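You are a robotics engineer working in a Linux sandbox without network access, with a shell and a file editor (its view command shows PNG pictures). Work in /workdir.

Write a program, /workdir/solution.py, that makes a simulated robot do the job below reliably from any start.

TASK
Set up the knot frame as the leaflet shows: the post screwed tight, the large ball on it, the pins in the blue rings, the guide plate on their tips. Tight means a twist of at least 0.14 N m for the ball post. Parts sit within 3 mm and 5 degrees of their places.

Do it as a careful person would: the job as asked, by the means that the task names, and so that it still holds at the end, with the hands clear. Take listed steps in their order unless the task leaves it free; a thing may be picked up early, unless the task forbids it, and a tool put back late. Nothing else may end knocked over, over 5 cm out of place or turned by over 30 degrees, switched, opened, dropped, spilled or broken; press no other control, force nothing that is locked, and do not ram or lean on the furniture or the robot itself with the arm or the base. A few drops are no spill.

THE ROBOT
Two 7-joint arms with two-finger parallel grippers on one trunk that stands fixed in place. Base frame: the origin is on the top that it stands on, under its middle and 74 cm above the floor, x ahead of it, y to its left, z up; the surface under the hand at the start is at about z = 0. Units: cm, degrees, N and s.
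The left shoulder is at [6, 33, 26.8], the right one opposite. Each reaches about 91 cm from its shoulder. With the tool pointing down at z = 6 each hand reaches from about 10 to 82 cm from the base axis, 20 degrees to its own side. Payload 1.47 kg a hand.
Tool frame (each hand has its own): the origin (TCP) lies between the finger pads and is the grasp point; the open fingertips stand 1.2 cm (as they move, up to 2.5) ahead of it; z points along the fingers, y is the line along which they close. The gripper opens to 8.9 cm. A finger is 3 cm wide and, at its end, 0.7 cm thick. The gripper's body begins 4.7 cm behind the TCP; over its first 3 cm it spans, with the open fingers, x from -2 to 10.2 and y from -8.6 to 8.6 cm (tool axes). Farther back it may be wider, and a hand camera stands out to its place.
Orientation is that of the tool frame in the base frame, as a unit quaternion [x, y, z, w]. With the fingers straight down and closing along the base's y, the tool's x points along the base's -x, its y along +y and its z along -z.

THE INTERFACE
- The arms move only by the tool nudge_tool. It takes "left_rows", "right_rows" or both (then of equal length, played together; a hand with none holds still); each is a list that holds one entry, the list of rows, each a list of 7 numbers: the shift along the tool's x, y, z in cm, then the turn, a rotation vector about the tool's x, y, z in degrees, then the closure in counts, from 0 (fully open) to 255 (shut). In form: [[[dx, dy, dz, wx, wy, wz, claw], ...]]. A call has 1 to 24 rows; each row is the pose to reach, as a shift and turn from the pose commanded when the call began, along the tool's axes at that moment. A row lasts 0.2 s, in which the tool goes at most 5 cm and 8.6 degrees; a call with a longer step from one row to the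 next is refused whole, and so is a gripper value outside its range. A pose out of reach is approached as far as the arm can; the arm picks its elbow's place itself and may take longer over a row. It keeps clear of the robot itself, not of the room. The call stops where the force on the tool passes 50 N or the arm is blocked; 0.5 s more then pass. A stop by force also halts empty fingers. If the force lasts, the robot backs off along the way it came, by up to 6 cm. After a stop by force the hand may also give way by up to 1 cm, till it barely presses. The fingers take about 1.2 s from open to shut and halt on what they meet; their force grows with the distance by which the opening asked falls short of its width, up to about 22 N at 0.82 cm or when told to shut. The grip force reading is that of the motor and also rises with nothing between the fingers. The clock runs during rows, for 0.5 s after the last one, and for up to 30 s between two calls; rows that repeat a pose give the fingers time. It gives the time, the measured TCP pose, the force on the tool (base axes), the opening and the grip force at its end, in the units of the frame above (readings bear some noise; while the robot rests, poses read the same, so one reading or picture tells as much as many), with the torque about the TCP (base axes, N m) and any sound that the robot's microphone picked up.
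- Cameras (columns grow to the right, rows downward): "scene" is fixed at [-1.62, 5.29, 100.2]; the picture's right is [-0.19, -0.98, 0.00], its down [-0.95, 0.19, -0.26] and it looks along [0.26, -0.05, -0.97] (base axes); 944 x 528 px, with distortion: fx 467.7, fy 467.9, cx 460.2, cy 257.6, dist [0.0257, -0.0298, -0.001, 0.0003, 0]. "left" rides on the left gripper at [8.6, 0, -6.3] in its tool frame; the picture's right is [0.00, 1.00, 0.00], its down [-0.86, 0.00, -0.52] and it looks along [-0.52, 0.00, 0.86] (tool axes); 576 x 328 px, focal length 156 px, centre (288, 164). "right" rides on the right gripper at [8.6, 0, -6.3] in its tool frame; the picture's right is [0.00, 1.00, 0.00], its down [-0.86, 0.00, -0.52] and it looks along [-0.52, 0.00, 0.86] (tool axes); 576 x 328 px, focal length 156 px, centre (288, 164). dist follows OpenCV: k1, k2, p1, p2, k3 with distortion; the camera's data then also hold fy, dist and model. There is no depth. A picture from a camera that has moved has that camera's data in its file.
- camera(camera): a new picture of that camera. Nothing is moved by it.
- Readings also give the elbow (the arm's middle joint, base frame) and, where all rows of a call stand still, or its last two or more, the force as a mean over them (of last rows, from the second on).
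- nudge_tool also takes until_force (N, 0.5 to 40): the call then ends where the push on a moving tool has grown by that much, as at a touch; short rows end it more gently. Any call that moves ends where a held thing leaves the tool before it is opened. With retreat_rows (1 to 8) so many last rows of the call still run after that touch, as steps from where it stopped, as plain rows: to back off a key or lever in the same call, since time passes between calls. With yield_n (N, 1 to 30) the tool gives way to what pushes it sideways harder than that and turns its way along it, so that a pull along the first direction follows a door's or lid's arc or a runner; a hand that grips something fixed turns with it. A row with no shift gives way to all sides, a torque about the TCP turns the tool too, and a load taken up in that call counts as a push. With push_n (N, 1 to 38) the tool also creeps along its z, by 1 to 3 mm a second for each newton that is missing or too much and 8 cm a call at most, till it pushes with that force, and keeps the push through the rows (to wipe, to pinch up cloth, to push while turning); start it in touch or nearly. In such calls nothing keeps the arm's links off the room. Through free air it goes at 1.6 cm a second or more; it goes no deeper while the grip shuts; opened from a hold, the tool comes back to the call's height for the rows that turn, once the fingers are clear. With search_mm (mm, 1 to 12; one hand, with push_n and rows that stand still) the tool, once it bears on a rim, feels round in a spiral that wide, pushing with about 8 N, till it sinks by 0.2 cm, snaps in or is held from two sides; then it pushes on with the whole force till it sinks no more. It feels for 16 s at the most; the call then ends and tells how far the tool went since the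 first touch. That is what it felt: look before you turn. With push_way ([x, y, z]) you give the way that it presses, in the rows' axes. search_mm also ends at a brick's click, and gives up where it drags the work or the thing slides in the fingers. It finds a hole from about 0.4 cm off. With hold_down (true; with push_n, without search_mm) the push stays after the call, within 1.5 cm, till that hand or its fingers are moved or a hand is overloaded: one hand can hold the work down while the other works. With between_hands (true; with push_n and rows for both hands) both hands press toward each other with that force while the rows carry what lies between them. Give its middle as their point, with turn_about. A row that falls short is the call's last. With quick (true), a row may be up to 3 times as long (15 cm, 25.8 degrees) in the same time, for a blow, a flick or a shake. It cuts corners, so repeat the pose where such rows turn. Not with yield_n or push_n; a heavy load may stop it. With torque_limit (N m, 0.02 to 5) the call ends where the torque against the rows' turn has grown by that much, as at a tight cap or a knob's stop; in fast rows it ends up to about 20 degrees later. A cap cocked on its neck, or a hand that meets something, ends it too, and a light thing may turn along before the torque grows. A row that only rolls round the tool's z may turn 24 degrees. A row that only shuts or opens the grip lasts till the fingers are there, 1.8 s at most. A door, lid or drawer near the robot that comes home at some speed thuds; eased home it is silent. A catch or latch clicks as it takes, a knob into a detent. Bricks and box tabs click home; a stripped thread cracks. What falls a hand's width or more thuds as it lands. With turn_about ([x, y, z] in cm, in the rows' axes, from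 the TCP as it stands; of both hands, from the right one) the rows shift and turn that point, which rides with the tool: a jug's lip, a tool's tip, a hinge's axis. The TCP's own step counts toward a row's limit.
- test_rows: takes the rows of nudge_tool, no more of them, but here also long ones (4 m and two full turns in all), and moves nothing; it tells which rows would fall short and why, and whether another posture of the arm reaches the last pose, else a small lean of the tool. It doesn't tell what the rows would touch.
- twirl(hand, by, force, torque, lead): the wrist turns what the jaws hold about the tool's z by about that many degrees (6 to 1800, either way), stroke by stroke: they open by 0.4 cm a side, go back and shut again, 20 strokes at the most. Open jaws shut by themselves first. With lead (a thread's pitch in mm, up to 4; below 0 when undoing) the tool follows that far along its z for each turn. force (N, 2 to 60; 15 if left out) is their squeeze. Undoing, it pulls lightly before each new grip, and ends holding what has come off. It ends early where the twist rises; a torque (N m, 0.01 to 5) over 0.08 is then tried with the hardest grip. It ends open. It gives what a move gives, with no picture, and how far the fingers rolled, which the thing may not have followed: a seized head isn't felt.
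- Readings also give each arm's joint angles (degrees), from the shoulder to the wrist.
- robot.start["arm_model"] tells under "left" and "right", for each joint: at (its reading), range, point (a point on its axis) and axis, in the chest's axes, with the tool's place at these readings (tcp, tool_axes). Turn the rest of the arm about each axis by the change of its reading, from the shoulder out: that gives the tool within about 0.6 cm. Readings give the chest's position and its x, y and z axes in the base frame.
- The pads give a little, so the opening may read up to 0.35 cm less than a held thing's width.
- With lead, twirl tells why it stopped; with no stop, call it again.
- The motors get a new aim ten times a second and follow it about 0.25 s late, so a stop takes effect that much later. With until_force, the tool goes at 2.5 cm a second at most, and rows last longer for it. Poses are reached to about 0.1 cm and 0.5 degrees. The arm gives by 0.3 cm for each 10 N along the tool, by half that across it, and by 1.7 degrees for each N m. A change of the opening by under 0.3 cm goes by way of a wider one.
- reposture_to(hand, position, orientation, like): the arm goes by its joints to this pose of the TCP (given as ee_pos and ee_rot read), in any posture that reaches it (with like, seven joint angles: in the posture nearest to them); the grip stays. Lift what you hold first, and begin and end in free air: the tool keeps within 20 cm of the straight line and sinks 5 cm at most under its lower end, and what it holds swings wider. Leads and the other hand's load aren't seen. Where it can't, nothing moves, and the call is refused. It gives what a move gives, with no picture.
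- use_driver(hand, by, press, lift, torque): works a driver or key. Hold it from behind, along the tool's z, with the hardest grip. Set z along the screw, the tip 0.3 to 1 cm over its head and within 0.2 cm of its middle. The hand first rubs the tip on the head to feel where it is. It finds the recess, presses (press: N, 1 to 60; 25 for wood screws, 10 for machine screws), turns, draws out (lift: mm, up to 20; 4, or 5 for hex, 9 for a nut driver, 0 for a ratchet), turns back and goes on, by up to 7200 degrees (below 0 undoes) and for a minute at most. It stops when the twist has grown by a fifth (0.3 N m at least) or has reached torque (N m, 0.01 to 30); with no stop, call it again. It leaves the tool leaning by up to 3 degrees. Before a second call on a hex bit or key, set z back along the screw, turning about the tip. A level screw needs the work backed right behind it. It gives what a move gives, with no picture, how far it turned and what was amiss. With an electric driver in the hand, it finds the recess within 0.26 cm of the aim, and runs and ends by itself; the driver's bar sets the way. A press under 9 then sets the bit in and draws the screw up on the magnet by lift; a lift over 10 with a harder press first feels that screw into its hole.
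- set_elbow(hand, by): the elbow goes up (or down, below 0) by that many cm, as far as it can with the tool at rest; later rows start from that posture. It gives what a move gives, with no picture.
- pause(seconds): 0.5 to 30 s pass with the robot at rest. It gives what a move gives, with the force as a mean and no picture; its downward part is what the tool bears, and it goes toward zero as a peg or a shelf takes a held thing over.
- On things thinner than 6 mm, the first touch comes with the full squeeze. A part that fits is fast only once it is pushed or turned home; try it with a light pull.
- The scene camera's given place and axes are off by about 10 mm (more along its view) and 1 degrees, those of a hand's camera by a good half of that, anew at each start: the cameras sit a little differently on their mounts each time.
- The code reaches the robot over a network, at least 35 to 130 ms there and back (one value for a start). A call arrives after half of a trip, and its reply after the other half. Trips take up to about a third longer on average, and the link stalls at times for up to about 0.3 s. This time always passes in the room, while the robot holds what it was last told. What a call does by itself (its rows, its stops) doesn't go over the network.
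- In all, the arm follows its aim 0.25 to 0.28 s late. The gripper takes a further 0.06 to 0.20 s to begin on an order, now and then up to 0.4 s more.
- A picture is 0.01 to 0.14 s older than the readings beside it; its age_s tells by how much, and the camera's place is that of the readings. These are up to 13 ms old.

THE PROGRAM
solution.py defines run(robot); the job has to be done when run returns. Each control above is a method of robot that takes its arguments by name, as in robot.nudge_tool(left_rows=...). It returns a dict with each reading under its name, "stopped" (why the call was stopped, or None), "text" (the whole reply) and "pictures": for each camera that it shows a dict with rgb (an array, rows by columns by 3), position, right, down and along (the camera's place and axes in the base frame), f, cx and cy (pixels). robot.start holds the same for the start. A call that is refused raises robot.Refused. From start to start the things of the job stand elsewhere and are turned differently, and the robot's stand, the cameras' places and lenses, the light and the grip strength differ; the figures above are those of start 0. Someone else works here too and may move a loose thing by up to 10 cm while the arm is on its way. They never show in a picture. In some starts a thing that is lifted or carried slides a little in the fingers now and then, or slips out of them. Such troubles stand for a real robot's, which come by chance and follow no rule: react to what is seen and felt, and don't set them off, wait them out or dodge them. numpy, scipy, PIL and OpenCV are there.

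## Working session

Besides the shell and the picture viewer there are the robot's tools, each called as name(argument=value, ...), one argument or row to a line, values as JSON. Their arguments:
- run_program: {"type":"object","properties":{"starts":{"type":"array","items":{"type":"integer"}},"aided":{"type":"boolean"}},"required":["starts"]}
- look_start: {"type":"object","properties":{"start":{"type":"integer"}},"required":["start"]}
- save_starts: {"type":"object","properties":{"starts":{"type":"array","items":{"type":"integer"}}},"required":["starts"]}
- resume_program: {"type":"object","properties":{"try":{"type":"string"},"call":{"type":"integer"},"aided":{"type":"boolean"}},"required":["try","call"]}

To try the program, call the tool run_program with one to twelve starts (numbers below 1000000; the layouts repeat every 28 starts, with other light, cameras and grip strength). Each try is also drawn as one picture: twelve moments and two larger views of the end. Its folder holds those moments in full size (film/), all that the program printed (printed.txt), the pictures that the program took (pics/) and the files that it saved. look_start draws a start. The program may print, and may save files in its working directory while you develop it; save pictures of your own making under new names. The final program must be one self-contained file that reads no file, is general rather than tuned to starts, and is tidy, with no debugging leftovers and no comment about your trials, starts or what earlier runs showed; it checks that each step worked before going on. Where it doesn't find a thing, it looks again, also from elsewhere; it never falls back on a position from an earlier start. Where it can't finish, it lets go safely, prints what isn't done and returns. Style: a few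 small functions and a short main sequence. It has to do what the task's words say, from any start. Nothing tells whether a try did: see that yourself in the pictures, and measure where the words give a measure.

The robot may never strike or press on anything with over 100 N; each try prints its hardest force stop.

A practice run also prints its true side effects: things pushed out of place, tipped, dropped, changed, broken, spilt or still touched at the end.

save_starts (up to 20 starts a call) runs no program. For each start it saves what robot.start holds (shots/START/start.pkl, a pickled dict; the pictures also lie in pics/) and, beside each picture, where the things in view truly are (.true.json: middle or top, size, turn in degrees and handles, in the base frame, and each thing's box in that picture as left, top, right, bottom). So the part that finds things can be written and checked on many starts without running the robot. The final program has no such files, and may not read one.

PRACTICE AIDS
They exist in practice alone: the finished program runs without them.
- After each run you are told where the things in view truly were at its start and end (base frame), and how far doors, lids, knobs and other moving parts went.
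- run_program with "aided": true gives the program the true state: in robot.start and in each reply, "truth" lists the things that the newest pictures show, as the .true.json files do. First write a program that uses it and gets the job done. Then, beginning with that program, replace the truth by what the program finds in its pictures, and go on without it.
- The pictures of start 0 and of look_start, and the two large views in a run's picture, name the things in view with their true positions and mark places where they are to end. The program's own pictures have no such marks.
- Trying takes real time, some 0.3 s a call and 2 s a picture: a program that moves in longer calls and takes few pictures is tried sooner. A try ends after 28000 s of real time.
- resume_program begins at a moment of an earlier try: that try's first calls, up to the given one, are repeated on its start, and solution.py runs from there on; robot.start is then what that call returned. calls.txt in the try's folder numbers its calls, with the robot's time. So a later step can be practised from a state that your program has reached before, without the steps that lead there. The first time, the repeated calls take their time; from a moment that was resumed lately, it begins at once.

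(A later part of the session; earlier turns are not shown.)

```bash
cd /workdir && ls -la . src scen && wc -l src/*.py && cat build.sh show.sh
```

```text
.:
total 304
drwxr-xr-x 10 agent agent  4096 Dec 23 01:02 .
drwxr-xr-x 22 root  root   4096 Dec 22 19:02 ..
-rw-r--r--  1 agent agent  4272 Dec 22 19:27 aid.py
-rw-r--r--  1 agent agent  2810 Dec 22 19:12 ba.py
-rwxr-xr-x  1 agent agent   250 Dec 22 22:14 build.sh
-rw-r--r--  1 agent agent   184 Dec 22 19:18 c0.npy
-rw-r--r--  1 agent agent  2840 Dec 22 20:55 col.py
-rw-r--r--  1 agent agent   619 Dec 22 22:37 ed.py
-rw-r--r--  1 agent agent  2289 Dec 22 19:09 lib0.py
-rw-r--r--  1 agent agent   717 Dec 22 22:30 logs.py
-rw-r--r--  1 agent agent  2414 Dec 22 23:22 off.py
drwxr-xr-x  3 agent agent  4096 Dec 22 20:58 old
drwxr-xr-x  2 agent agent  4096 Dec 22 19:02 pics
-rw-r--r--  1 agent agent  2151 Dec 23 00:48 pins.py
drwxr-xr-x 37 agent agent  4096 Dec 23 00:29 runs
drwxr-xr-x  2 agent agent  4096 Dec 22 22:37 scen
-rw-r--r--  1 agent agent   748 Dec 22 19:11 sheet.py
drwxr-xr-x 30 agent agent  4096 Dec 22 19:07 shots
-rwxr-xr-x  1 agent agent   435 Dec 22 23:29 show.sh
-rw-r--r--  1 agent agent 68635 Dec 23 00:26 solution.py
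drwxr-xr-x  2 agent agent  4096 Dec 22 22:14 src
drwxr-xr-x  3 agent agent  4096 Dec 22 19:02 start0
-rw-r--r--  1 agent agent  1804 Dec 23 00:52 strips.py
-rw-r--r--  1 agent agent   448 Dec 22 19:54 t1.py
-rw-r--r--  1 agent agent   340 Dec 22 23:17 t10.py
-rw-r--r--  1 agent agent   741 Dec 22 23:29 t11.py
-rw-r--r--  1 agent agent   723 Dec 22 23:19 t12.py
-rw-r--r--  1 agent agent  1120 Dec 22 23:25 t13.py
-rw-r--r--  1 agent agent   308 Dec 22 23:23 t14.py
-rw-r--r--  1 agent agent   450 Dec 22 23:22 t15.py
-rw-r--r--  1 agent agent   724 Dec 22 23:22 t16.py
-rw-r--r--  1 agent agent   919 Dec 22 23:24 t17.py
-rw-r--r--  1 agent agent  1966 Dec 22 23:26 t18.py
-rw-r--r--  1 agent agent  1241 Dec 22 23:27 t19.py
-rw-r--r--  1 agent agent  1306 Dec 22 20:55 t2.py
-rw-r--r--  1 agent agent   404 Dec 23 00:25 t20.py
-rw-r--r--  1 agent agent   920 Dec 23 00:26 t21.py
-rw-r--r--  1 agent agent   408 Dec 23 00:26 t22.py
-rw-r--r--  1 agent agent   449 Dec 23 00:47 t23.py
-rw-r--r--  1 agent agent  1830 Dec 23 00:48 t24.py
-rw-r--r--  1 agent agent   287 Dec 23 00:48 t25.py
-rw-r--r--  1 agent agent   256 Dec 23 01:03 t26.py
-rw-r--r--  1 agent agent  1807 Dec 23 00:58 t27.py
-rw-r--r--  1 agent agent   756 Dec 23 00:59 t28.py
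-rw-r--r--  1 agent agent  1828 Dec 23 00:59 t29.py
-rw-r--r--  1 agent agent   408 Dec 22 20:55 t3.py
-rw-r--r--  1 agent agent  1268 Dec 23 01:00 t30.py
-rw-r--r--  1 agent agent  1128 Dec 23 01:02 t31.py
-rw-r--r--  1 agent agent   497 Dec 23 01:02 t32.py
-rw-r--r--  1 agent agent  1207 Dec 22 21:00 t4.py
-rw-r--r--  1 agent agent  1268 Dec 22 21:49 t5.py
-rw-r--r--  1 agent agent  1650 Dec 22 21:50 t6.py
-rw-r--r--  1 agent agent   668 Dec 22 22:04 t7.py
-rw-r--r--  1 agent agent   343 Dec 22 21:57 t8.py
-rw-r--r--  1 agent agent  1095 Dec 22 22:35 t9.py
-rw-r--r--  1 agent agent   271 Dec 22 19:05 tools_view.py
drwxr-xr-x  2 agent agent  4096 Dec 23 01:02 v

scen:
total 20
drwxr-xr-x  2 agent agent 4096 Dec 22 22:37 .
drwxr-xr-x 10 agent agent 4096 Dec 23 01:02 ..
-rw-r--r--  1 agent agent 1283 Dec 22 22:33 dead.py
-rw-r--r--  1 agent agent 1010 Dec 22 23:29 drop.py
-rw-r--r--  1 agent agent 1210 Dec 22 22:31 small.py

src:
total 92
drwxr-xr-x  2 agent agent  4096 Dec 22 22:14 .
drwxr-xr-x 10 agent agent  4096 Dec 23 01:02 ..
-rw-r--r--  1 agent agent  9703 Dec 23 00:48 a_shapes.py
-rw-r--r--  1 agent agent 21014 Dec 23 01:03 c1_see.py
-rw-r--r--  1 agent agent  5909 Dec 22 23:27 c2_hand.py
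-rw-r--r--  1 agent agent  7827 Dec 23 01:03 d_plan.py
-rw-r--r--  1 agent agent 10369 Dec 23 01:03 e_bench.py
-rw-r--r--  1 agent agent 11011 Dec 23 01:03 f_job.py
-rw-r--r--  1 agent agent  6693 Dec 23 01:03 z_debug.py
  273 src/a_shapes.py
  394 src/c1_see.py
  130 src/c2_hand.py
  144 src/d_plan.py
  226 src/e_bench.py
  261 src/f_job.py
  113 src/z_debug.py
 1541 total
#!/bin/sh
# build.sh final | dev [scenario file]
cd /workdir
cat src/a_shapes.py src/c1_see.py src/c2_hand.py src/d_plan.py src/e_bench.py src/f_job.py > solution.py
[ "$1" = dev ] && cat src/z_debug.py $2 >> solution.py
python3 -c "import solution"
#!/bin/sh
# show.sh NNN : condensed logs
for d in /workdir/runs/$1_start$2*; do echo "== $d"; grep -v "confirm3 .* moved 0.0\|confirm3 ball post .* moved 0.[45]\|  ends \|twirl\|^Trouble: forced\|  ease to" $d/dbg.txt | awk '/unreachable/{n++;next} n{print "   (" n " unreachable)";n=0} {print}' | sed 's/ real [0-9]*$//; s/ F \[.*\] gap/ gap/; s/ 0\.00/ 0/g; s/ -0\.00/ 0/g; s/ [0-9.]*s$//; s/ v[0-9]*\]/]/' | cut -c1-${3:-150}; done
```

```bash
cd /workdir && cat src/a_shapes.py src/c1_see.py
```

```text
"""Sets up the monkey fist frame: block, ball post, large ball, four pins, guide plate.

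Lengths are in cm, angles in degrees. A pose is a 4 x 4 matrix in the robot's base frame.
A part's own frame has its origin in the part's middle, with z up as the part is built in.
"""
from dataclasses import dataclass
from itertools import pairwise, product

import cv2
import numpy as np
from scipy.ndimage import binary_erosion, binary_opening
from scipy.spatial import cKDTree
from scipy.spatial.transform import Rotation


class Trouble(Exception):
    """A step did not go as it should."""


# ---------------------------------------------------------------- geometry

X, Y, Z = np.eye(3)


def pose(place=(0, 0, 0), turn=(0, 0, 0)):
    out = np.eye(4)
    out[:3, :3] = cv2.Rodrigues(np.radians(np.array(turn, float)))[0]
    out[:3, 3] = place
    return out


def upright(place, yaw=0.0):
    return pose(place, (0, 0, yaw))


def raised(at, height):
    return pose((0, 0, height)) @ at


def backed(tool, distance):
    return tool @ pose((0, 0, -distance))


def shifted(at, change):
    """The pose after a shift and a turn about its own origin, both along the base's axes."""
    out = pose(turn=change[3:]) @ at
    out[:3, 3] = at[:3, 3] + change[:3]
    return out


def tool_at(place, yaw, pitch=0.0):
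    """Fingers down, the camera looking toward yaw; a positive pitch makes it look more steeply."""
    return upright(place, yaw) @ pose(turn=(0, 180 + pitch, 0))


def frame(y, z, place):
    out = pose(place)
    out[:3, :3] = np.c_[np.cross(y, z), y, z]
    return out


def yaw_and_lean(tool):
    plumb = pose(turn=-unit(np.cross(-Z, tool[:3, 2])) * tilt(-tool[:3, 2])) @ tool
    return heading(-plumb[:3, 0]), turn_of(inverse(plumb) @ tool)[:2]


def inverse(at):
    return np.linalg.inv(at)


def apply(at, points):
    return points @ at[:3, :3].T + at[:3, 3]


def length(vectors):
    return np.linalg.norm(vectors, axis=-1)


def unit(vectors):
    return vectors / np.maximum(length(vectors), 1e-9)[..., None]


def turn_of(at):
    return Rotation.from_matrix(at[:3, :3]).as_rotvec(degrees=True)


def heading(vector):
    return np.degrees(np.arctan2(vector[1], vector[0]))


def tilt(axis):
    return np.degrees(np.arccos(np.clip(axis[2], -1, 1)))


def apart(a, b):
    return length(a[:3, 3] - b[:3, 3])


def span(low, high, step=0.6):
    return np.linspace(low, high, int(np.ceil((high - low) / step)) + 1)


def grid(*axes):
    return np.stack(np.meshgrid(*axes, indexing='ij'), -1).reshape(-1, len(axes))


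# ---------------------------------------------------------------- shapes as points and as edges

def circle(radius, z=0.0, count=24):
    a = np.linspace(0, 2 * np.pi, count, endpoint=False)
    return np.c_[radius * np.cos(a), radius * np.sin(a), np.full(count, z)]


def box(x, y, z):
    points = grid(span(-x, x), span(-y, y), span(-z, z))
    return points[np.isclose(abs(points), (x, y, z)).any(1)]


def tube(radius, low, high, count=24):
    return np.vstack([circle(radius, z, count) for z in span(low, high)])


def sphere(radius):
    return np.vstack([circle(radius * np.sin(a), radius * np.cos(a)) for a in span(0, np.pi, 0.2)])


def edges(points, along, first, second):
    """Samples of an edge: their place, its direction, and the normals of the two faces that meet there."""
    return np.stack(np.broadcast_arrays(points, along, first, second), 1)


def line(start, end, first, second, step=0.45):
    count = int(np.ceil(length(end - start) / step))
    return edges(start + np.outer((np.arange(count) + 0.5) / count, end - start), unit(end - start), first, second)


def box_edges(*half):
    out = []
    for axis, a, b in product(range(3), (1, -1), (1, -1)):
        along, first, second = np.roll(np.eye(3), -axis, 0) * [[1], [a], [b]]
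        middle = (first + second) * half
        out.append(line(middle - along * half, middle + along * half, first, second))
    return np.vstack(out)


def rim(radius, z, count=20):
    """Where the end face of a rod meets its side."""
    out = circle(1, count=count)
    return edges(circle(radius, z, count), np.cross(Z, out), np.sign(z) * Z, out)


def marks(radius, z, places=((0, 0),), count=12):
    """Circles on a flat face: holes, printed rings, screw heads."""
    along, normal = np.cross(Z, circle(1, count=count)), np.sign(z) * Z
    return np.vstack([edges(circle(radius, z, count) + (x, y, 0), along, normal, normal) for x, y in places])


def flanks(*profile):
    """Both sides of a rod, as seen from its x axis; the profile lists radius and z."""
    return np.vstack([line(r * side + z * Z, r2 * side + z2 * Z, X + side / 99, side / 99 - X, 0.35)
                      for (r, z), (r2, z2) in pairwise(profile) for side in (Y, -Y)])


def horizon(radius):
    """The outline of a ball, as seen from its x axis."""
    out = np.roll(circle(1, count=36), 1, 1)
    return edges(radius * out, np.cross(X, out), X + out / 99, out / 99 - X)


# ---------------------------------------------------------------- the kit

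@dataclass(eq=False)
class Kind:
    name: str
    form: str                       # box, rod or ball
    half: tuple                     # half its size along x, y and z
    tone: str
    skin: np.ndarray                # points on its surface
    edges: np.ndarray

    @property
    def width(self):
        return 2 * self.half[0]


@dataclass(eq=False)
class Thing:
    kind: Kind
    at: np.ndarray = None           # where it was seen last
    lost: bool = True

    @property
    def skin(self):
        return apply(self.at, self.kind.skin)


def boxlike(name, half, tone, *circles):
    return Kind(name, 'box', half, tone, box(*half), np.vstack([box_edges(*half), *circles]))


def both_faces(radius, z, places=((0, 0),), count=12):
    return np.vstack([marks(radius, z, places, count), marks(radius, -z, places, count)])


CORNERS = [(2, 2), (-2, 2), (-2, -2), (2, -2)]
RINGS = [*CORNERS, (2, 0), (0, 2), (-2, 0), (0, -2)]
SLOTS = (-6, -2, 2, 6)
BASE_TOP, BLOCK_TOP, STUD_TOP, PIN_FLOOR = 1.2, 3.7, 5.0, 0.4

NEST = (3.3, 3.3, 1.0)              # half the size of the ridges round the block, from the base's middle
BASE = boxlike('base', (5.5, 6.5, 0.6), 'slate', marks(0.45, 0.6, grid((4.5, -4.5), (5.5, -5.5))))
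BASE.skin = np.vstack([BASE.skin, tube(0.3, 0.6, 4.4, 6), box_edges(3.1, 3.1, 1.0)[:, 0].clip((-4, -4, 1.0))])
RACK = boxlike('pin rack', (9.0, 1.8, 1.1), 'wood')
BLOCK = boxlike('pin block', (2.8, 2.8, 1.25), 'painted wood', both_faces(0.42, 1.25, RINGS), marks(0.75, 1.25, RINGS))
PLATE = boxlike('guide plate', (2.7, 2.7, 0.5), 'green', both_faces(0.34, 0.5, CORNERS), both_faces(1.2, 0.5, count=24))
POST = Kind('ball post', 'rod', (1.1, 1.1, 1.6), 'brass', tube(1.1, -1.6, 1.6),
            np.vstack([flanks((1.1, -1.6), (1.1, 1.6)), rim(1.1, 1.6), rim(1.1, -1.6), marks(0.4, -1.6)]))
PIN = Kind('pin', 'rod', (0.4, 0.4, 5.75), 'change', tube(0.4, -5.75, 5.75, 8),
           np.vstack([flanks((0.4, -5.75), (0.4, 4.25)), flanks((0.3, 4.25), (0.3, 5.35), (0.1, 5.75)),
                      rim(0.4, -5.75), rim(0.1, 5.75, 6)]))
BALL = Kind('large ball', 'ball', (1.9, 1.9, 1.9), 'brown', sphere(1.9), horizon(1.92))
LEAFLET = Kind('leaflet', 'box', (14.85, 21, 0.05), 'paper', grid(span(-14.85, 14.85, 1), span(-21, 21, 1), [0]),
               box_edges(14.85, 21, 0.05)[::3])


def standing(kind, on, x=0.0, y=0.0, z=0.0):
    """The pose of a part whose foot is at x and y of another part, at the height z over the table."""
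    return upright(on[:3, 3] * (1, 1, 0), heading(on[:3, 0])) @ pose((x, y, z + kind.half[2]))


def on_table(kind, at):
    return raised(at, -apply(at, kind.skin)[:, 2].min())


# ---------------------------------------------------------------- the robot's own shape

def robot_body():
    """Points on the mast and on the feet of both arms."""
    pole = tube(2.0, 11.8, 45, 12)
    pole[:, 0] -= 1 + 0.1 * (pole[:, 2] - 11.8)
    foot = np.vstack([tube(6.4, 0, 1, 48), tube(4.8, 1, 16, 36)])
    return np.vstack([tube(5.1, 0, 9, 48), box(9.9, 2.9, 1.45) + (-3.2, 0, 10.45), pole, foot + (6, 33, 0), foot + (6, -33, 0)])


def fingertips(gap):
    """How far the fingertips stand ahead of the tool's origin at this opening."""
    return np.sqrt(5.5 ** 2 - (gap / 2 - 0.95) ** 2) - 3.03


def hand_boxes(gap):
    """The hand as boxes (x from, x to, |y| from, |y| to, front z), each reaching back along the tool."""
    tip, pad = fingertips(gap), gap / 2
    return np.array([(-1.55, 1.55, pad, pad + 0.8, tip), (-1.55, 1.55, pad, pad + 1.6, tip - 1.1),
                     (-1.5, 1.5, pad + 0.5, pad + 3.0, tip - 3.7), (-1.0, 1.0, pad + 0.5, min(pad + 5.3, 9.1), tip - 5.2),
                     (-3.1, 3.1, -9, 5.7, -4.4), (-4.3, 4.3, -9, 5.9, -9.5), (-6.1, 0, -9, 3.0, -7.5),
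                     (0, 11.6, -9, 1.8, -5.8), (-6.2, 6.2, -9, 6.2, -15.5)])


def lowest(tool, boxes):
    """The height of the lowest corner of some of the hand's boxes."""
    x, x2, _, y, z = boxes.T
    return tool[2, 3] + (np.minimum(x * tool[2, 0], x2 * tool[2, 0]) - y * abs(tool[2, 1]) + z * tool[2, 2]).min()


def clearance(tool, gap, obstacles, far=3.0):
    """The least distance from the hand to the obstacles, up to far."""
    local = apply(inverse(tool), obstacles)
    local = local[(local[:, 2] < 2.5 + far) & (abs(local[:, 0] - 2.7) < 9 + far) & (abs(local[:, 1]) < 9.1 + far)]
    x, y, z = local[:, :1], abs(local[:, 1:2]), local[:, 2:]
    b = hand_boxes(gap).T
    outside = np.stack([np.maximum(b[0] - x, x - b[1]), np.maximum(b[2] - y, y - b[3]), z - b[4]])
    distance = np.sqrt((np.maximum(outside, 0) ** 2).sum(0)) + np.minimum(outside.max(0), 0)
    return distance.min(initial=far)


# ---------------------------------------------------------------- pictures

# Colours as (warmth, greenness), measured against the grey of the table.
HUES = {'grey': [(0, 0)], 'slate': [(-0.27, -0.02)], 'green': [(-0.31, 0.4), (-0.2, 0.2)],
        'wood': [(0.27, 0.02), (0.43, 0.05)], 'brown': [(0.63, -0.02), (0.48, -0.05)],
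        'brass': [(1.15, 0.33), (0.75, 0.22), (0.4, 0.18)], 'paint': [(0.5, -0.2), (0.1, -0.14), (-0.3, -0.2)],
        'other': [(0.03, 0.38), (-0.9, -0.05), (1.5, -0.15), (0.9, -0.45)]}
CELL = 0.35
XS, YS = np.arange(-2, 60, CELL), np.arange(-45, 45, CELL)


def colours(rgb, table):
    """Warmth, greenness and lightness of each pixel, against those of the pixels marked as table."""
    red, green, blue = np.moveaxis(np.log(cv2.GaussianBlur(rgb, (0, 0), 0.6) + 8), 2, 0)
    colour = np.dstack([red - blue, green - (red + blue) / 2, (red + green + blue) / 3])
    return colour - np.median(colour[table], 0)


def tone_maps(colour):
    """For each tone, how much every pixel has of it."""
    warm, greenish, light = np.moveaxis(colour, 2, 0).copy()
    off = np.array([np.min([(warm - a) ** 2 + 4 * (greenish - b) ** 2 for a, b in hues], 0) for hues in HUES.values()])
    share = np.exp((off.min(0) - off) / 0.015)
    tones = dict(zip(HUES, share / share.sum(0)))
    tones['painted wood'] = tones['wood'] + tones['brown'] + tones['paint']
    tones['paper'] = np.clip(-warm / 0.06, -2, 2.5)
    tones['anything'] = np.maximum(1 - tones['grey'], np.clip((-0.6 - light) / 0.3, 0, 1))
    return tones


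def blocked(eye, points, boxes):
    """Which points are hidden from the eye by boxes, each given as a pose and half its size."""
    frames, halves = inverse(np.array([b[0] for b in boxes])), np.array([b[1] for b in boxes])[:, None]
    start = (frames[:, :3, :3] @ eye + frames[:, :3, 3])[:, None]
    way = (points - eye - 0.25 * unit(points - eye)) @ frames[:, :3, :3].transpose(0, 2, 1) + 1e-9
    a, b = (-halves - start) / way, (halves - start) / way
    return (np.maximum(np.minimum(a, b).max(2), 0) < np.minimum(np.maximum(a, b).min(2), 1)).any(0)


def facing(kind, at, eye):
    """The pose of a round part, spun so that its x axis points to the eye."""
    if kind.form == 'box':
        return at
    local = apply(inverse(at), eye)
    return at @ upright((0, 0, 0), heading(local)) @ pose(turn=(0, tilt(unit(local)) - 90 if kind.form == 'ball' else 0, 0))


class View:
    """One picture from a hand's camera."""

    def __init__(self, hand, picture):
        self.hand, self.rgb = hand, picture['rgb'].astype(np.float32)
        self.lens = np.array([[picture['f'], 0, picture['cx']], [0, picture['f'], picture['cy']], [0, 0, 1]])
        self.tool, self.given = hand.tool, hand.tool @ hand.holder
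        self.fingers = [(self.tool @ pose(((x + x2) / 2, side * (max(y, 0) + y2) / 2, z - 5)), ((x2 - x) / 2, (y2 - max(y, 0)) / 2, 5))
                        for x, x2, y, y2, z in hand_boxes(hand.gap)[:5] for side in (1, -1)]
        height, width = self.rgb.shape[:2]
        rays = self.rays(grid(np.arange(2, height, 4), np.arange(2, width, 4))[:, ::-1])
        ground = self.eye + rays * self.eye[2] / np.maximum(-rays[:, 2:], 0.01)
        clear = ~blocked(self.eye, ground, self.fingers)
        table = clear & (abs(ground - (25, 0, 0)) < (20, 45, 1)).all(1)
        self.clear, table = (cv2.resize(mask.reshape(-1, width // 4).astype(np.float32), (width, height))
                             for mask in (clear, table if table.sum() > 200 else clear))
        self.colour = colours(self.rgb, table > 0.5)
        self.tones = tone_maps(self.colour)

    def compare(self, old, doubtful):
        """Adds the tone of what may have changed since an old view from the same place. Steel has no other."""
        warp = self.onto(0.8) @ inverse(old.onto(0.8))
        before = cv2.warpPerspective(old.colour, warp, self.rgb.shape[1::-1], borderMode=cv2.BORDER_REPLICATE)
        before += cv2.medianBlur(np.clip((self.colour - before) * 100 + 128, 0, 255).astype(np.uint8), 31) / np.float32(100) - 1.28
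        beyond = np.maximum(self.colour - cv2.dilate(before, None), cv2.erode(before, None) - self.colour)
        self.tones['change'] = np.clip(length(beyond.clip(0)) / 0.06 - 0.2, 1 - self.beside(doubtful), 1)

    @property
    def camera(self):
        return self.given @ pose(self.hand.mount[:3], self.hand.mount[3:])

    @property
    def eye(self):
        return self.camera[:3, 3]

    def rays(self, pixels):
        return np.insert(pixels, 2, 1, -1) @ inverse(self.lens).T @ self.camera[:3, :3].T

    def pixels(self, points):
        seen = apply(inverse(self.camera), points) @ self.lens.T
        return seen[..., :2] / np.maximum(seen[..., 2:], 1e-3)

    def beside(self, things):
        """The part of the picture that shows neither the fingers nor these things."""
        mask = np.ones_like(self.clear)
        for thing in things:
            cv2.fillConvexPoly(mask, cv2.convexHull(self.pixels(thing.skin).clip(-9999, 9999).round().astype(np.int32)), 0)
        return self.clear * cv2.erode(mask, np.ones((3, 3)))

    def onto(self, z):
        """The map from the level grid of cells at this height into the picture."""
        return self.lens @ inverse(self.camera)[:3] @ [[0, CELL, XS[0]], [CELL, 0, YS[0]], [0, 0, z], [0, 0, 1]]
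< truncated lines 375-389 >
...def values(self, image, points, things):
        """The image's values at these points; not a number where they are hidden."""
        values = cv2.remap(image, self.pixels(points)[None].astype(np.float32), None, cv2.INTER_LINEAR)[0]
        values[~self.sees(points, things)] = np.nan
        return values

    def outline(self, kind, at, others, inner=False):
        """The visible edge samples: points, pixels, the way outward in the picture, and pixels outward per cm."""
        eye, at = self.eye, facing(kind, at, self.eye)
        points, along, first, second = np.moveaxis(kind.edges @ at[:3, :3].T, 1, 0)
        points = points + at[:3, 3]
        sight = unit(eye - points)
        a, b = (first * sight).sum(1), (second * sight).sum(1)
        keep = (a * b < 0) | (inner & (np.minimum(a, b) > 0.2))
        keep[keep] = self.sees(points[keep], others)
        points, pixels = points[keep], self.pixels(points[keep])
        across = unit(self.pixels(points + 0.01 * along[keep]) - pixels)[:, ::-1] * (1, -1)
        outward = ((self.pixels(points + 0.01 * (first + second)[keep]) - pixels) * across).sum(1, keepdims=True)
        across, local = np.where(outward < 0, -across, across), apply(inverse(self.camera), points)
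        slopes = np.c_[across, -(across * local[:, :2]).sum(1) / local[:, 2]] * self.lens[0, 0] / local[:, 2:]
        return points, pixels, across, slopes @ self.camera[:3, :3].T


def profiles(image, pixels, across, steps):
    """The image's values at these steps (in pixels) across each edge sample."""
    places = (pixels[:, None] + across[:, None] * np.asarray(steps)[..., None]).astype(np.float32)
    return cv2.remap(image, places, None, cv2.INTER_LINEAR, borderMode=cv2.BORDER_REPLICATE)


def ridges(view, pixels, across, widths):
    """Whether a grey bar of these widths stands out from what lies on both its sides."""
    steps = np.outer(widths, -np.linspace(0, 1, 7))
    steps[:, (0, -1)] += (1.5, -1.5)
    colour = profiles(view.colour, pixels, across, steps)
    inside, change = colour[:, 1:-1] - colour[:, :1], colour[:, -1:] - colour[:, :1]
    blend = np.clip((inside * change).sum(2) / (length(change) ** 2 + 1e-6), 0, 1)
    greyish = length(colour[:, 1:-1, :2]) < 0.22
    new = profiles(view.tones['change'], pixels, across, steps[:, 1:-1]).max(1) if 'change' in view.tones else 1
    return new * np.clip((greyish * length(inside - blend[..., None] * change)).max(1) / 0.07 - 0.4, 0, 1)


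def evidence(kind, at, views, others):
    """For each visible sample of the outline: near 1 if the part's tone ends there, near 0 if not."""
    out = []
    for view in views:
        _, pixels, across, slopes = view.outline(kind, at, others)
        if len(pixels) and kind is PIN:
            out.extend(ridges(view, pixels, across, 0.8 * length(slopes)))
        elif len(pixels):
            steps = np.outer(np.maximum(1.6, 0.25 * length(slopes)), (-1, 1))
            out.extend(np.clip(profiles(view.tones[kind.tone], pixels, across, steps) @ (1, -1), -1, 1))
    return out


def match(kind, at, views, others=()):
    samples = evidence(kind, at, views, others)
    return np.sum(samples) / (len(samples) + 3)


def shows_pin(at, views, others):
    """Whether two of the views show a pin at this pose. A single one may show any grey bar there."""
    return sorted(match(PIN, at, [view], others) for view in views)[-2:][0] > 0.72


def edge_offsets(view, kind, at, others, window, fine):
    """How far outward the picture's edges lie from the model's: points, pixels per cm, offsets, weights."""
    points, pixels, across, slopes = view.outline(kind, at, others, inner=fine)
    if not len(points):
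        return points, slopes, np.zeros(0), np.zeros(0)
    steps = np.arange(-2.5 * window - 0.5, 2.5 * window + 0.6, 0.5)
    values = profiles(view.rgb if fine else view.tones[kind.tone], pixels, across, steps)
    rise, steps = values[:, 2:] - values[:, :-2], steps[1:-1]
    strength = (length(rise) / 25) ** 3 if fine else (np.maximum(-rise, 0) / 0.2) ** 2
    strength = strength * np.exp(-0.5 * (steps / window) ** 2)
    total = strength.sum(1) + 1e-9
    return points, slopes, strength @ steps / total, total / (total + 2)


def levers(points, slopes, origin):
    return np.c_[slopes, np.radians(np.cross(points - origin, slopes))]


COARSE = [(5, False), (4, False), (3, False), (2, False), (1.5, False)]
FINE = [(1.2, True), (1.0, True), (0.8, True), (0.8, True), (0.8, True)]
MOUNT_SLACK = np.array([0.7, 0.7, 1.0, 0.7, 0.7, 0.7])


def adjust(loose, views, others=(), passes=COARSE + FINE, hands=()):
    """Moves things, and the cameras on the given hands, till the models' edges lie on those in the pictures.

    loose maps each thing to its slack, a 6 x 6 matrix whose columns are likely shifts and turns.
    """
    unknowns = [*loose, *hands]
    starts = {thing: thing.at for thing in loose}
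    values = np.array([np.zeros(6) for _ in loose] + [hand.mount / MOUNT_SLACK for hand in hands])
    for window, fine in passes:
        normal, right = np.eye(values.size), -values.ravel()
        for (thing, slack), view in product(loose.items(), views):
            points, slopes, offsets, weights = edge_offsets(view, thing.kind, thing.at, [t for t in others if t is not thing], window, fine)
            rows = np.zeros((len(points), *values.shape))
            rows[:, unknowns.index(thing)] = levers(points, slopes, thing.at[:3, 3]) @ slack
            if view.hand in hands:
                rows[:, unknowns.index(view.hand)] = -levers(points, slopes, view.eye) @ np.kron(np.eye(2), view.camera[:3, :3]) * MOUNT_SLACK
            rows = rows.reshape(len(points), values.size)
            weights = weights / (1 + (offsets / (0.6 * window)) ** 2) / window ** 2
            normal += rows.T * weights @ rows
            right += rows.T * weights @ offsets
        values += np.linalg.solve(normal, right).reshape(values.shape)
        for (thing, slack), value in zip(loose.items(), values):
            thing.at = shifted(starts[thing], slack @ value)
        for hand, value in zip(hands, values[len(loose):]):
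            hand.mount = value * MOUNT_SLACK


FLAT = np.diag([1, 1, 0, 0, 0, 10.0])
FREE = np.diag([1, 1, 1, 15, 15, 15.0])


def slid(kind, at, steps, views, others):
    """The pose that matches best after one of these steps."""
    return max((pose(step) @ at for step in steps), key=lambda to: match(kind, to, views, others) - 0.01 * apart(at, to))


def fitted(kind, at, slack, views, others=()):
    """The match and the pose of the best fit near the given pose."""
    trial = Thing(kind, at)
    adjust({trial: slack}, views, others, (COARSE if kind is not PIN else [(2, True), (1.5, True)]) + FINE)
    if kind is PIN and len(views) > 1:
        trial.at = slid(kind, trial.at, np.outer(span(-3, 3, 0.25), trial.at[:3, 2]), views, others)
        adjust({trial: slack}, views, others, FINE)
    return match(kind, trial.at, views, others), trial.at


def resting(kind, at, views, others):
    """The best fit near a guess that does not lie inside other things; flat on the table wins if it is about as good."""
    at = fitted(kind, at, FREE / 2, views, others)[1]
    at = max(at, on_table(kind, at), key=lambda at: at[2, 3])
    at = at if kind is BALL else facing(kind, at, at[:3, 3] + Z)
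    up = max(np.vstack([at[:3, :3].T, -at[:3, :3].T]), key=lambda axis: axis[2])
    level = on_table(kind, shifted(at, np.r_[0, 0, 0, unit(np.cross(up, Z)) * tilt(up)]))
    fits = (match(kind, at, views, others) - 0.06, at), fitted(kind, level, FLAT, views, others)
    return max(((score - 3 * sunk(kind, at, others), at) for score, at in fits), key=lambda fit: fit[0])


# ---------------------------------------------------------------- finding things

def volume(views, tone, zs, ignored=()):
    """For the cells over the table: the share of the views that see this tone there."""
    found = seen = 0
    for view in views:
        mask = view.beside(ignored)
        found = found + np.dstack([view.layer(view.tones[tone] * mask, z) for z in zs])
        seen = seen + np.dstack([view.layer(mask, z) for z in zs])
    return found / np.maximum(seen, 2)


def turns(kind, leans):
    for lean in leans:
        whole = 180 if lean % 90 == 0 else 360
        step = whole if kind.form != 'box' and lean == 0 else min(15, 25 / max(kind.half))
        yield from (upright((0, 0, 0), yaw) @ pose(turn=(0, lean, 0)) for yaw in np.arange(0, whole, step))


def guesses(kind, leans, views, top, ignored=()):
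    """Poses at which the kind fills cells of its tone and leaves those beside it empty, the best first."""
    zs = np.arange(0.3, top, CELL)
    cells, corner = volume(views, kind.tone, zs, ignored), np.array([XS[0], YS[0], zs[0]])
    random = np.random.default_rng(0)
    seeds = random.permutation(np.argwhere(cells > 0.55 * cells.max()))[:3000]
    cells = np.pad(cells, 64)
    inside = random.permutation(kind.skin)[:40] * np.maximum(1 - 0.4 / np.array(kind.half), 0)
    found = []
    for turn in turns(kind, leans):
        skin, body = apply(turn, kind.skin), apply(turn, inside)
        hull = cv2.convexHull(skin[:, :2].astype(np.float32))[:, 0]
        edge = np.vstack([np.linspace(a, b, int(length(b - a) * 2) + 1, endpoint=False) + 0.6 * unit(b - a)[::-1] * (1, -1)
                          for a, b in zip(hull, np.roll(hull, -1, 0))])
        beside = np.c_[edge, skin[cKDTree(skin[:, :2]).query(edge, 4)[1], 2].mean(1)]
        anchor = body[length(body).argmin()]
        places = corner + seeds * CELL - anchor

        def filled(points):
            offsets = np.round((points - anchor) / CELL).astype(int) + 64
            return cells.ravel()[(seeds @ cells.strides)[:, None] // 4 + offsets @ cells.strides // 4].mean(1)

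        scores = filled(body) - filled(random.permutation(beside)[:40]) - 0.04 * abs(places[:, 2] + skin[:, 2].min())
        found += [(scores[i], pose(places[i]) @ turn) for i in np.argsort(-scores)[:40]]
    return distinct(kind, found)


def distinct(kind, found):
    """The six best of these scored poses that are not alike."""
    best = []
    for _, at in sorted(found, key=lambda f: -f[0]):
        near = [other for other in best if apart(at, other) < 3]
        if len(best) < 6 and len(near) < 3 and all(differ(kind, at, other) > 1.0 for other in near):
            best.append(at)
    return best


def strokes(view, others):
    """The longest straight pieces of new grey bars in a picture, each as the rays to both its ends."""
    ends = cv2.createLineSegmentDetector(scale=1.5).detect(view.rgb.mean(2).astype(np.uint8))[0].reshape(-1, 2, 2)
    ends, side = np.repeat(ends, 3, 0), np.tile((0, 0.5, 1), len(ends))[:, None]
    across = unit(ends[:, 1] - ends[:, 0])[:, ::-1] * (1, -1)
    widths = PIN.width * view.lens[0, 0] * np.maximum(-view.rays(ends.mean(1))[:, 2:], 0) / (view.eye[2] - 1.5)
    ends = ends + (across * widths * (side - 0.5))[:, None]
    free, samples = view.beside(others), np.linspace(ends[:, 0], ends[:, 1], 7)
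    share = np.mean([ridges(view, pixels + across * widths / 2, across, widths[:, 0]) * profiles(free, pixels, across, [0])[:, 0]
                     for pixels in samples], 0)
    return view.rays(ends[np.argsort(-share ** 3 * length(ends[:, 1] - ends[:, 0]) * (widths[:, 0] > 1.5))[:30]])


def pin_guesses(views, others):
    """Poses of a pin along lines that two views agree on, or that one view sees on the table."""
    pieces, found = [(view.eye, rays) for view in views for rays in strokes(view, [t for t in others if t.kind is PIN])], []
    planes = [(0.4 * Z, Z)] + [(eye, np.cross(*rays)) for eye, rays in pieces]
    for (eye, rays), (point, normal) in product(pieces, planes):
        a, b = eye + rays * ((point - eye) @ normal / (rays @ normal + 1e-9))[:, None]
        if 2.5 < length(b - a) < 12.5 and 0 < min(a[2], b[2]) < 6:
            at = upright((a + b) / 2, heading(b - a)) @ pose(turn=(0, tilt(unit(b - a)), 0))
            found.append((match(PIN, at, views, others), at))
    return distinct(PIN, found)


def topness(kind, at, view, others):
    """Above 0 if this end of the part looks like its top: painted rings on the block, no dark bore in the post."""
    def seen(image, points):
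        return view.values(image, apply(at, points), others)

    square = max(unit(view.eye - apply(at, kind.half * Z)) @ at[:3, 2] - 0.2, 0)
    if kind is BLOCK:
        return square * np.nansum(seen(view.tones['paint'], marks(0.62, 1.25, RINGS)[:, 0]) - 0.08) / 50
    bore, face = (seen(view.colour, circle(radius, 1.6))[:, 2].mean() for radius in (0.25, 0.6))
    return square * (0.27 + bore - face)


def right_way_up(kind, at, views, others, doubt):
    """The pose, turned end for end if the pictures speak for that by more than doubt."""
    over = at @ pose(turn=(0, 180, 0))
    if kind not in (BLOCK, POST):
        return at if at[2, 2] > 0 else over
    signs = [np.nansum([topness(kind, end, view, others) for view in views]) + 0.01 * end[2, 2] for end in (at, over)]
    return over if signs[1] > signs[0] + doubt else at


def sunk(kind, at, things):
    """How deep a part's surface would lie in the table or in other things, on average."""
    points = apply(at, kind.skin)
    depths = [(thing.kind.half - abs(apply(inverse(thing.at), points))).min(1) for thing in things if thing.kind.form == 'box']
    return np.max([-points[:, 2], *depths], 0).clip(0).mean()


def differ(kind, a, b):
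    """How far a part's surface at one pose lies from that at another, at most."""
    return cKDTree(apply(a, kind.skin)).query(apply(b, kind.skin[::5]))[0].max()


def find_leaflet(views):
    """The leaflet's pose, from the line where its cool white meets the table."""
    paper = volume(views, 'paper', np.array([0.2]))[..., 0]
    feet, best = grid(span(31, 56, 0.4), span(-20, 20, 1.5), [0]), (-np.inf, None)
    for yaw in span(-20, 20, 2):
        across = apply(upright((0, 0, 0), yaw), grid((-1, 1), span(-21, 21, 1.5), [0]))
        cells = ((feet[:, None, :2] + across[:, :2] - (XS[0], YS[0])) / CELL).astype(np.float32)
        before, beyond = np.split(cv2.remap(paper, cells[..., 1], cells[..., 0], cv2.INTER_LINEAR), 2, 1)
        scores = np.clip(beyond - before, -1, 1).mean(1)
        best = max(best, (scores.max(), upright(feet[scores.argmax()], yaw)), key=lambda b: b[0])
    return best[0], best[1] @ pose(turn=(0, -63.2, 0)) @ pose((14.85, 0, 0))


def find_clutter(views, things):
    """Points on whatever else lies on the table: the cells that hardly any view sees through."""
    zs = np.arange(0.3, 6, CELL)
    solid = np.minimum.accumulate(volume(views, 'anything', zs, things) > 0.8, 2)
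    solid &= binary_opening(solid[..., 0], np.ones((2, 2)))[..., None]
    points = grid(XS, YS, zs)[(solid & ~binary_erosion(solid)).ravel()]
    known = np.vstack([robot_body(), *(thing.skin for thing in things)])
    return points[cKDTree(known[:, :2]).query(points[:, :2])[0] > 0.5]
```

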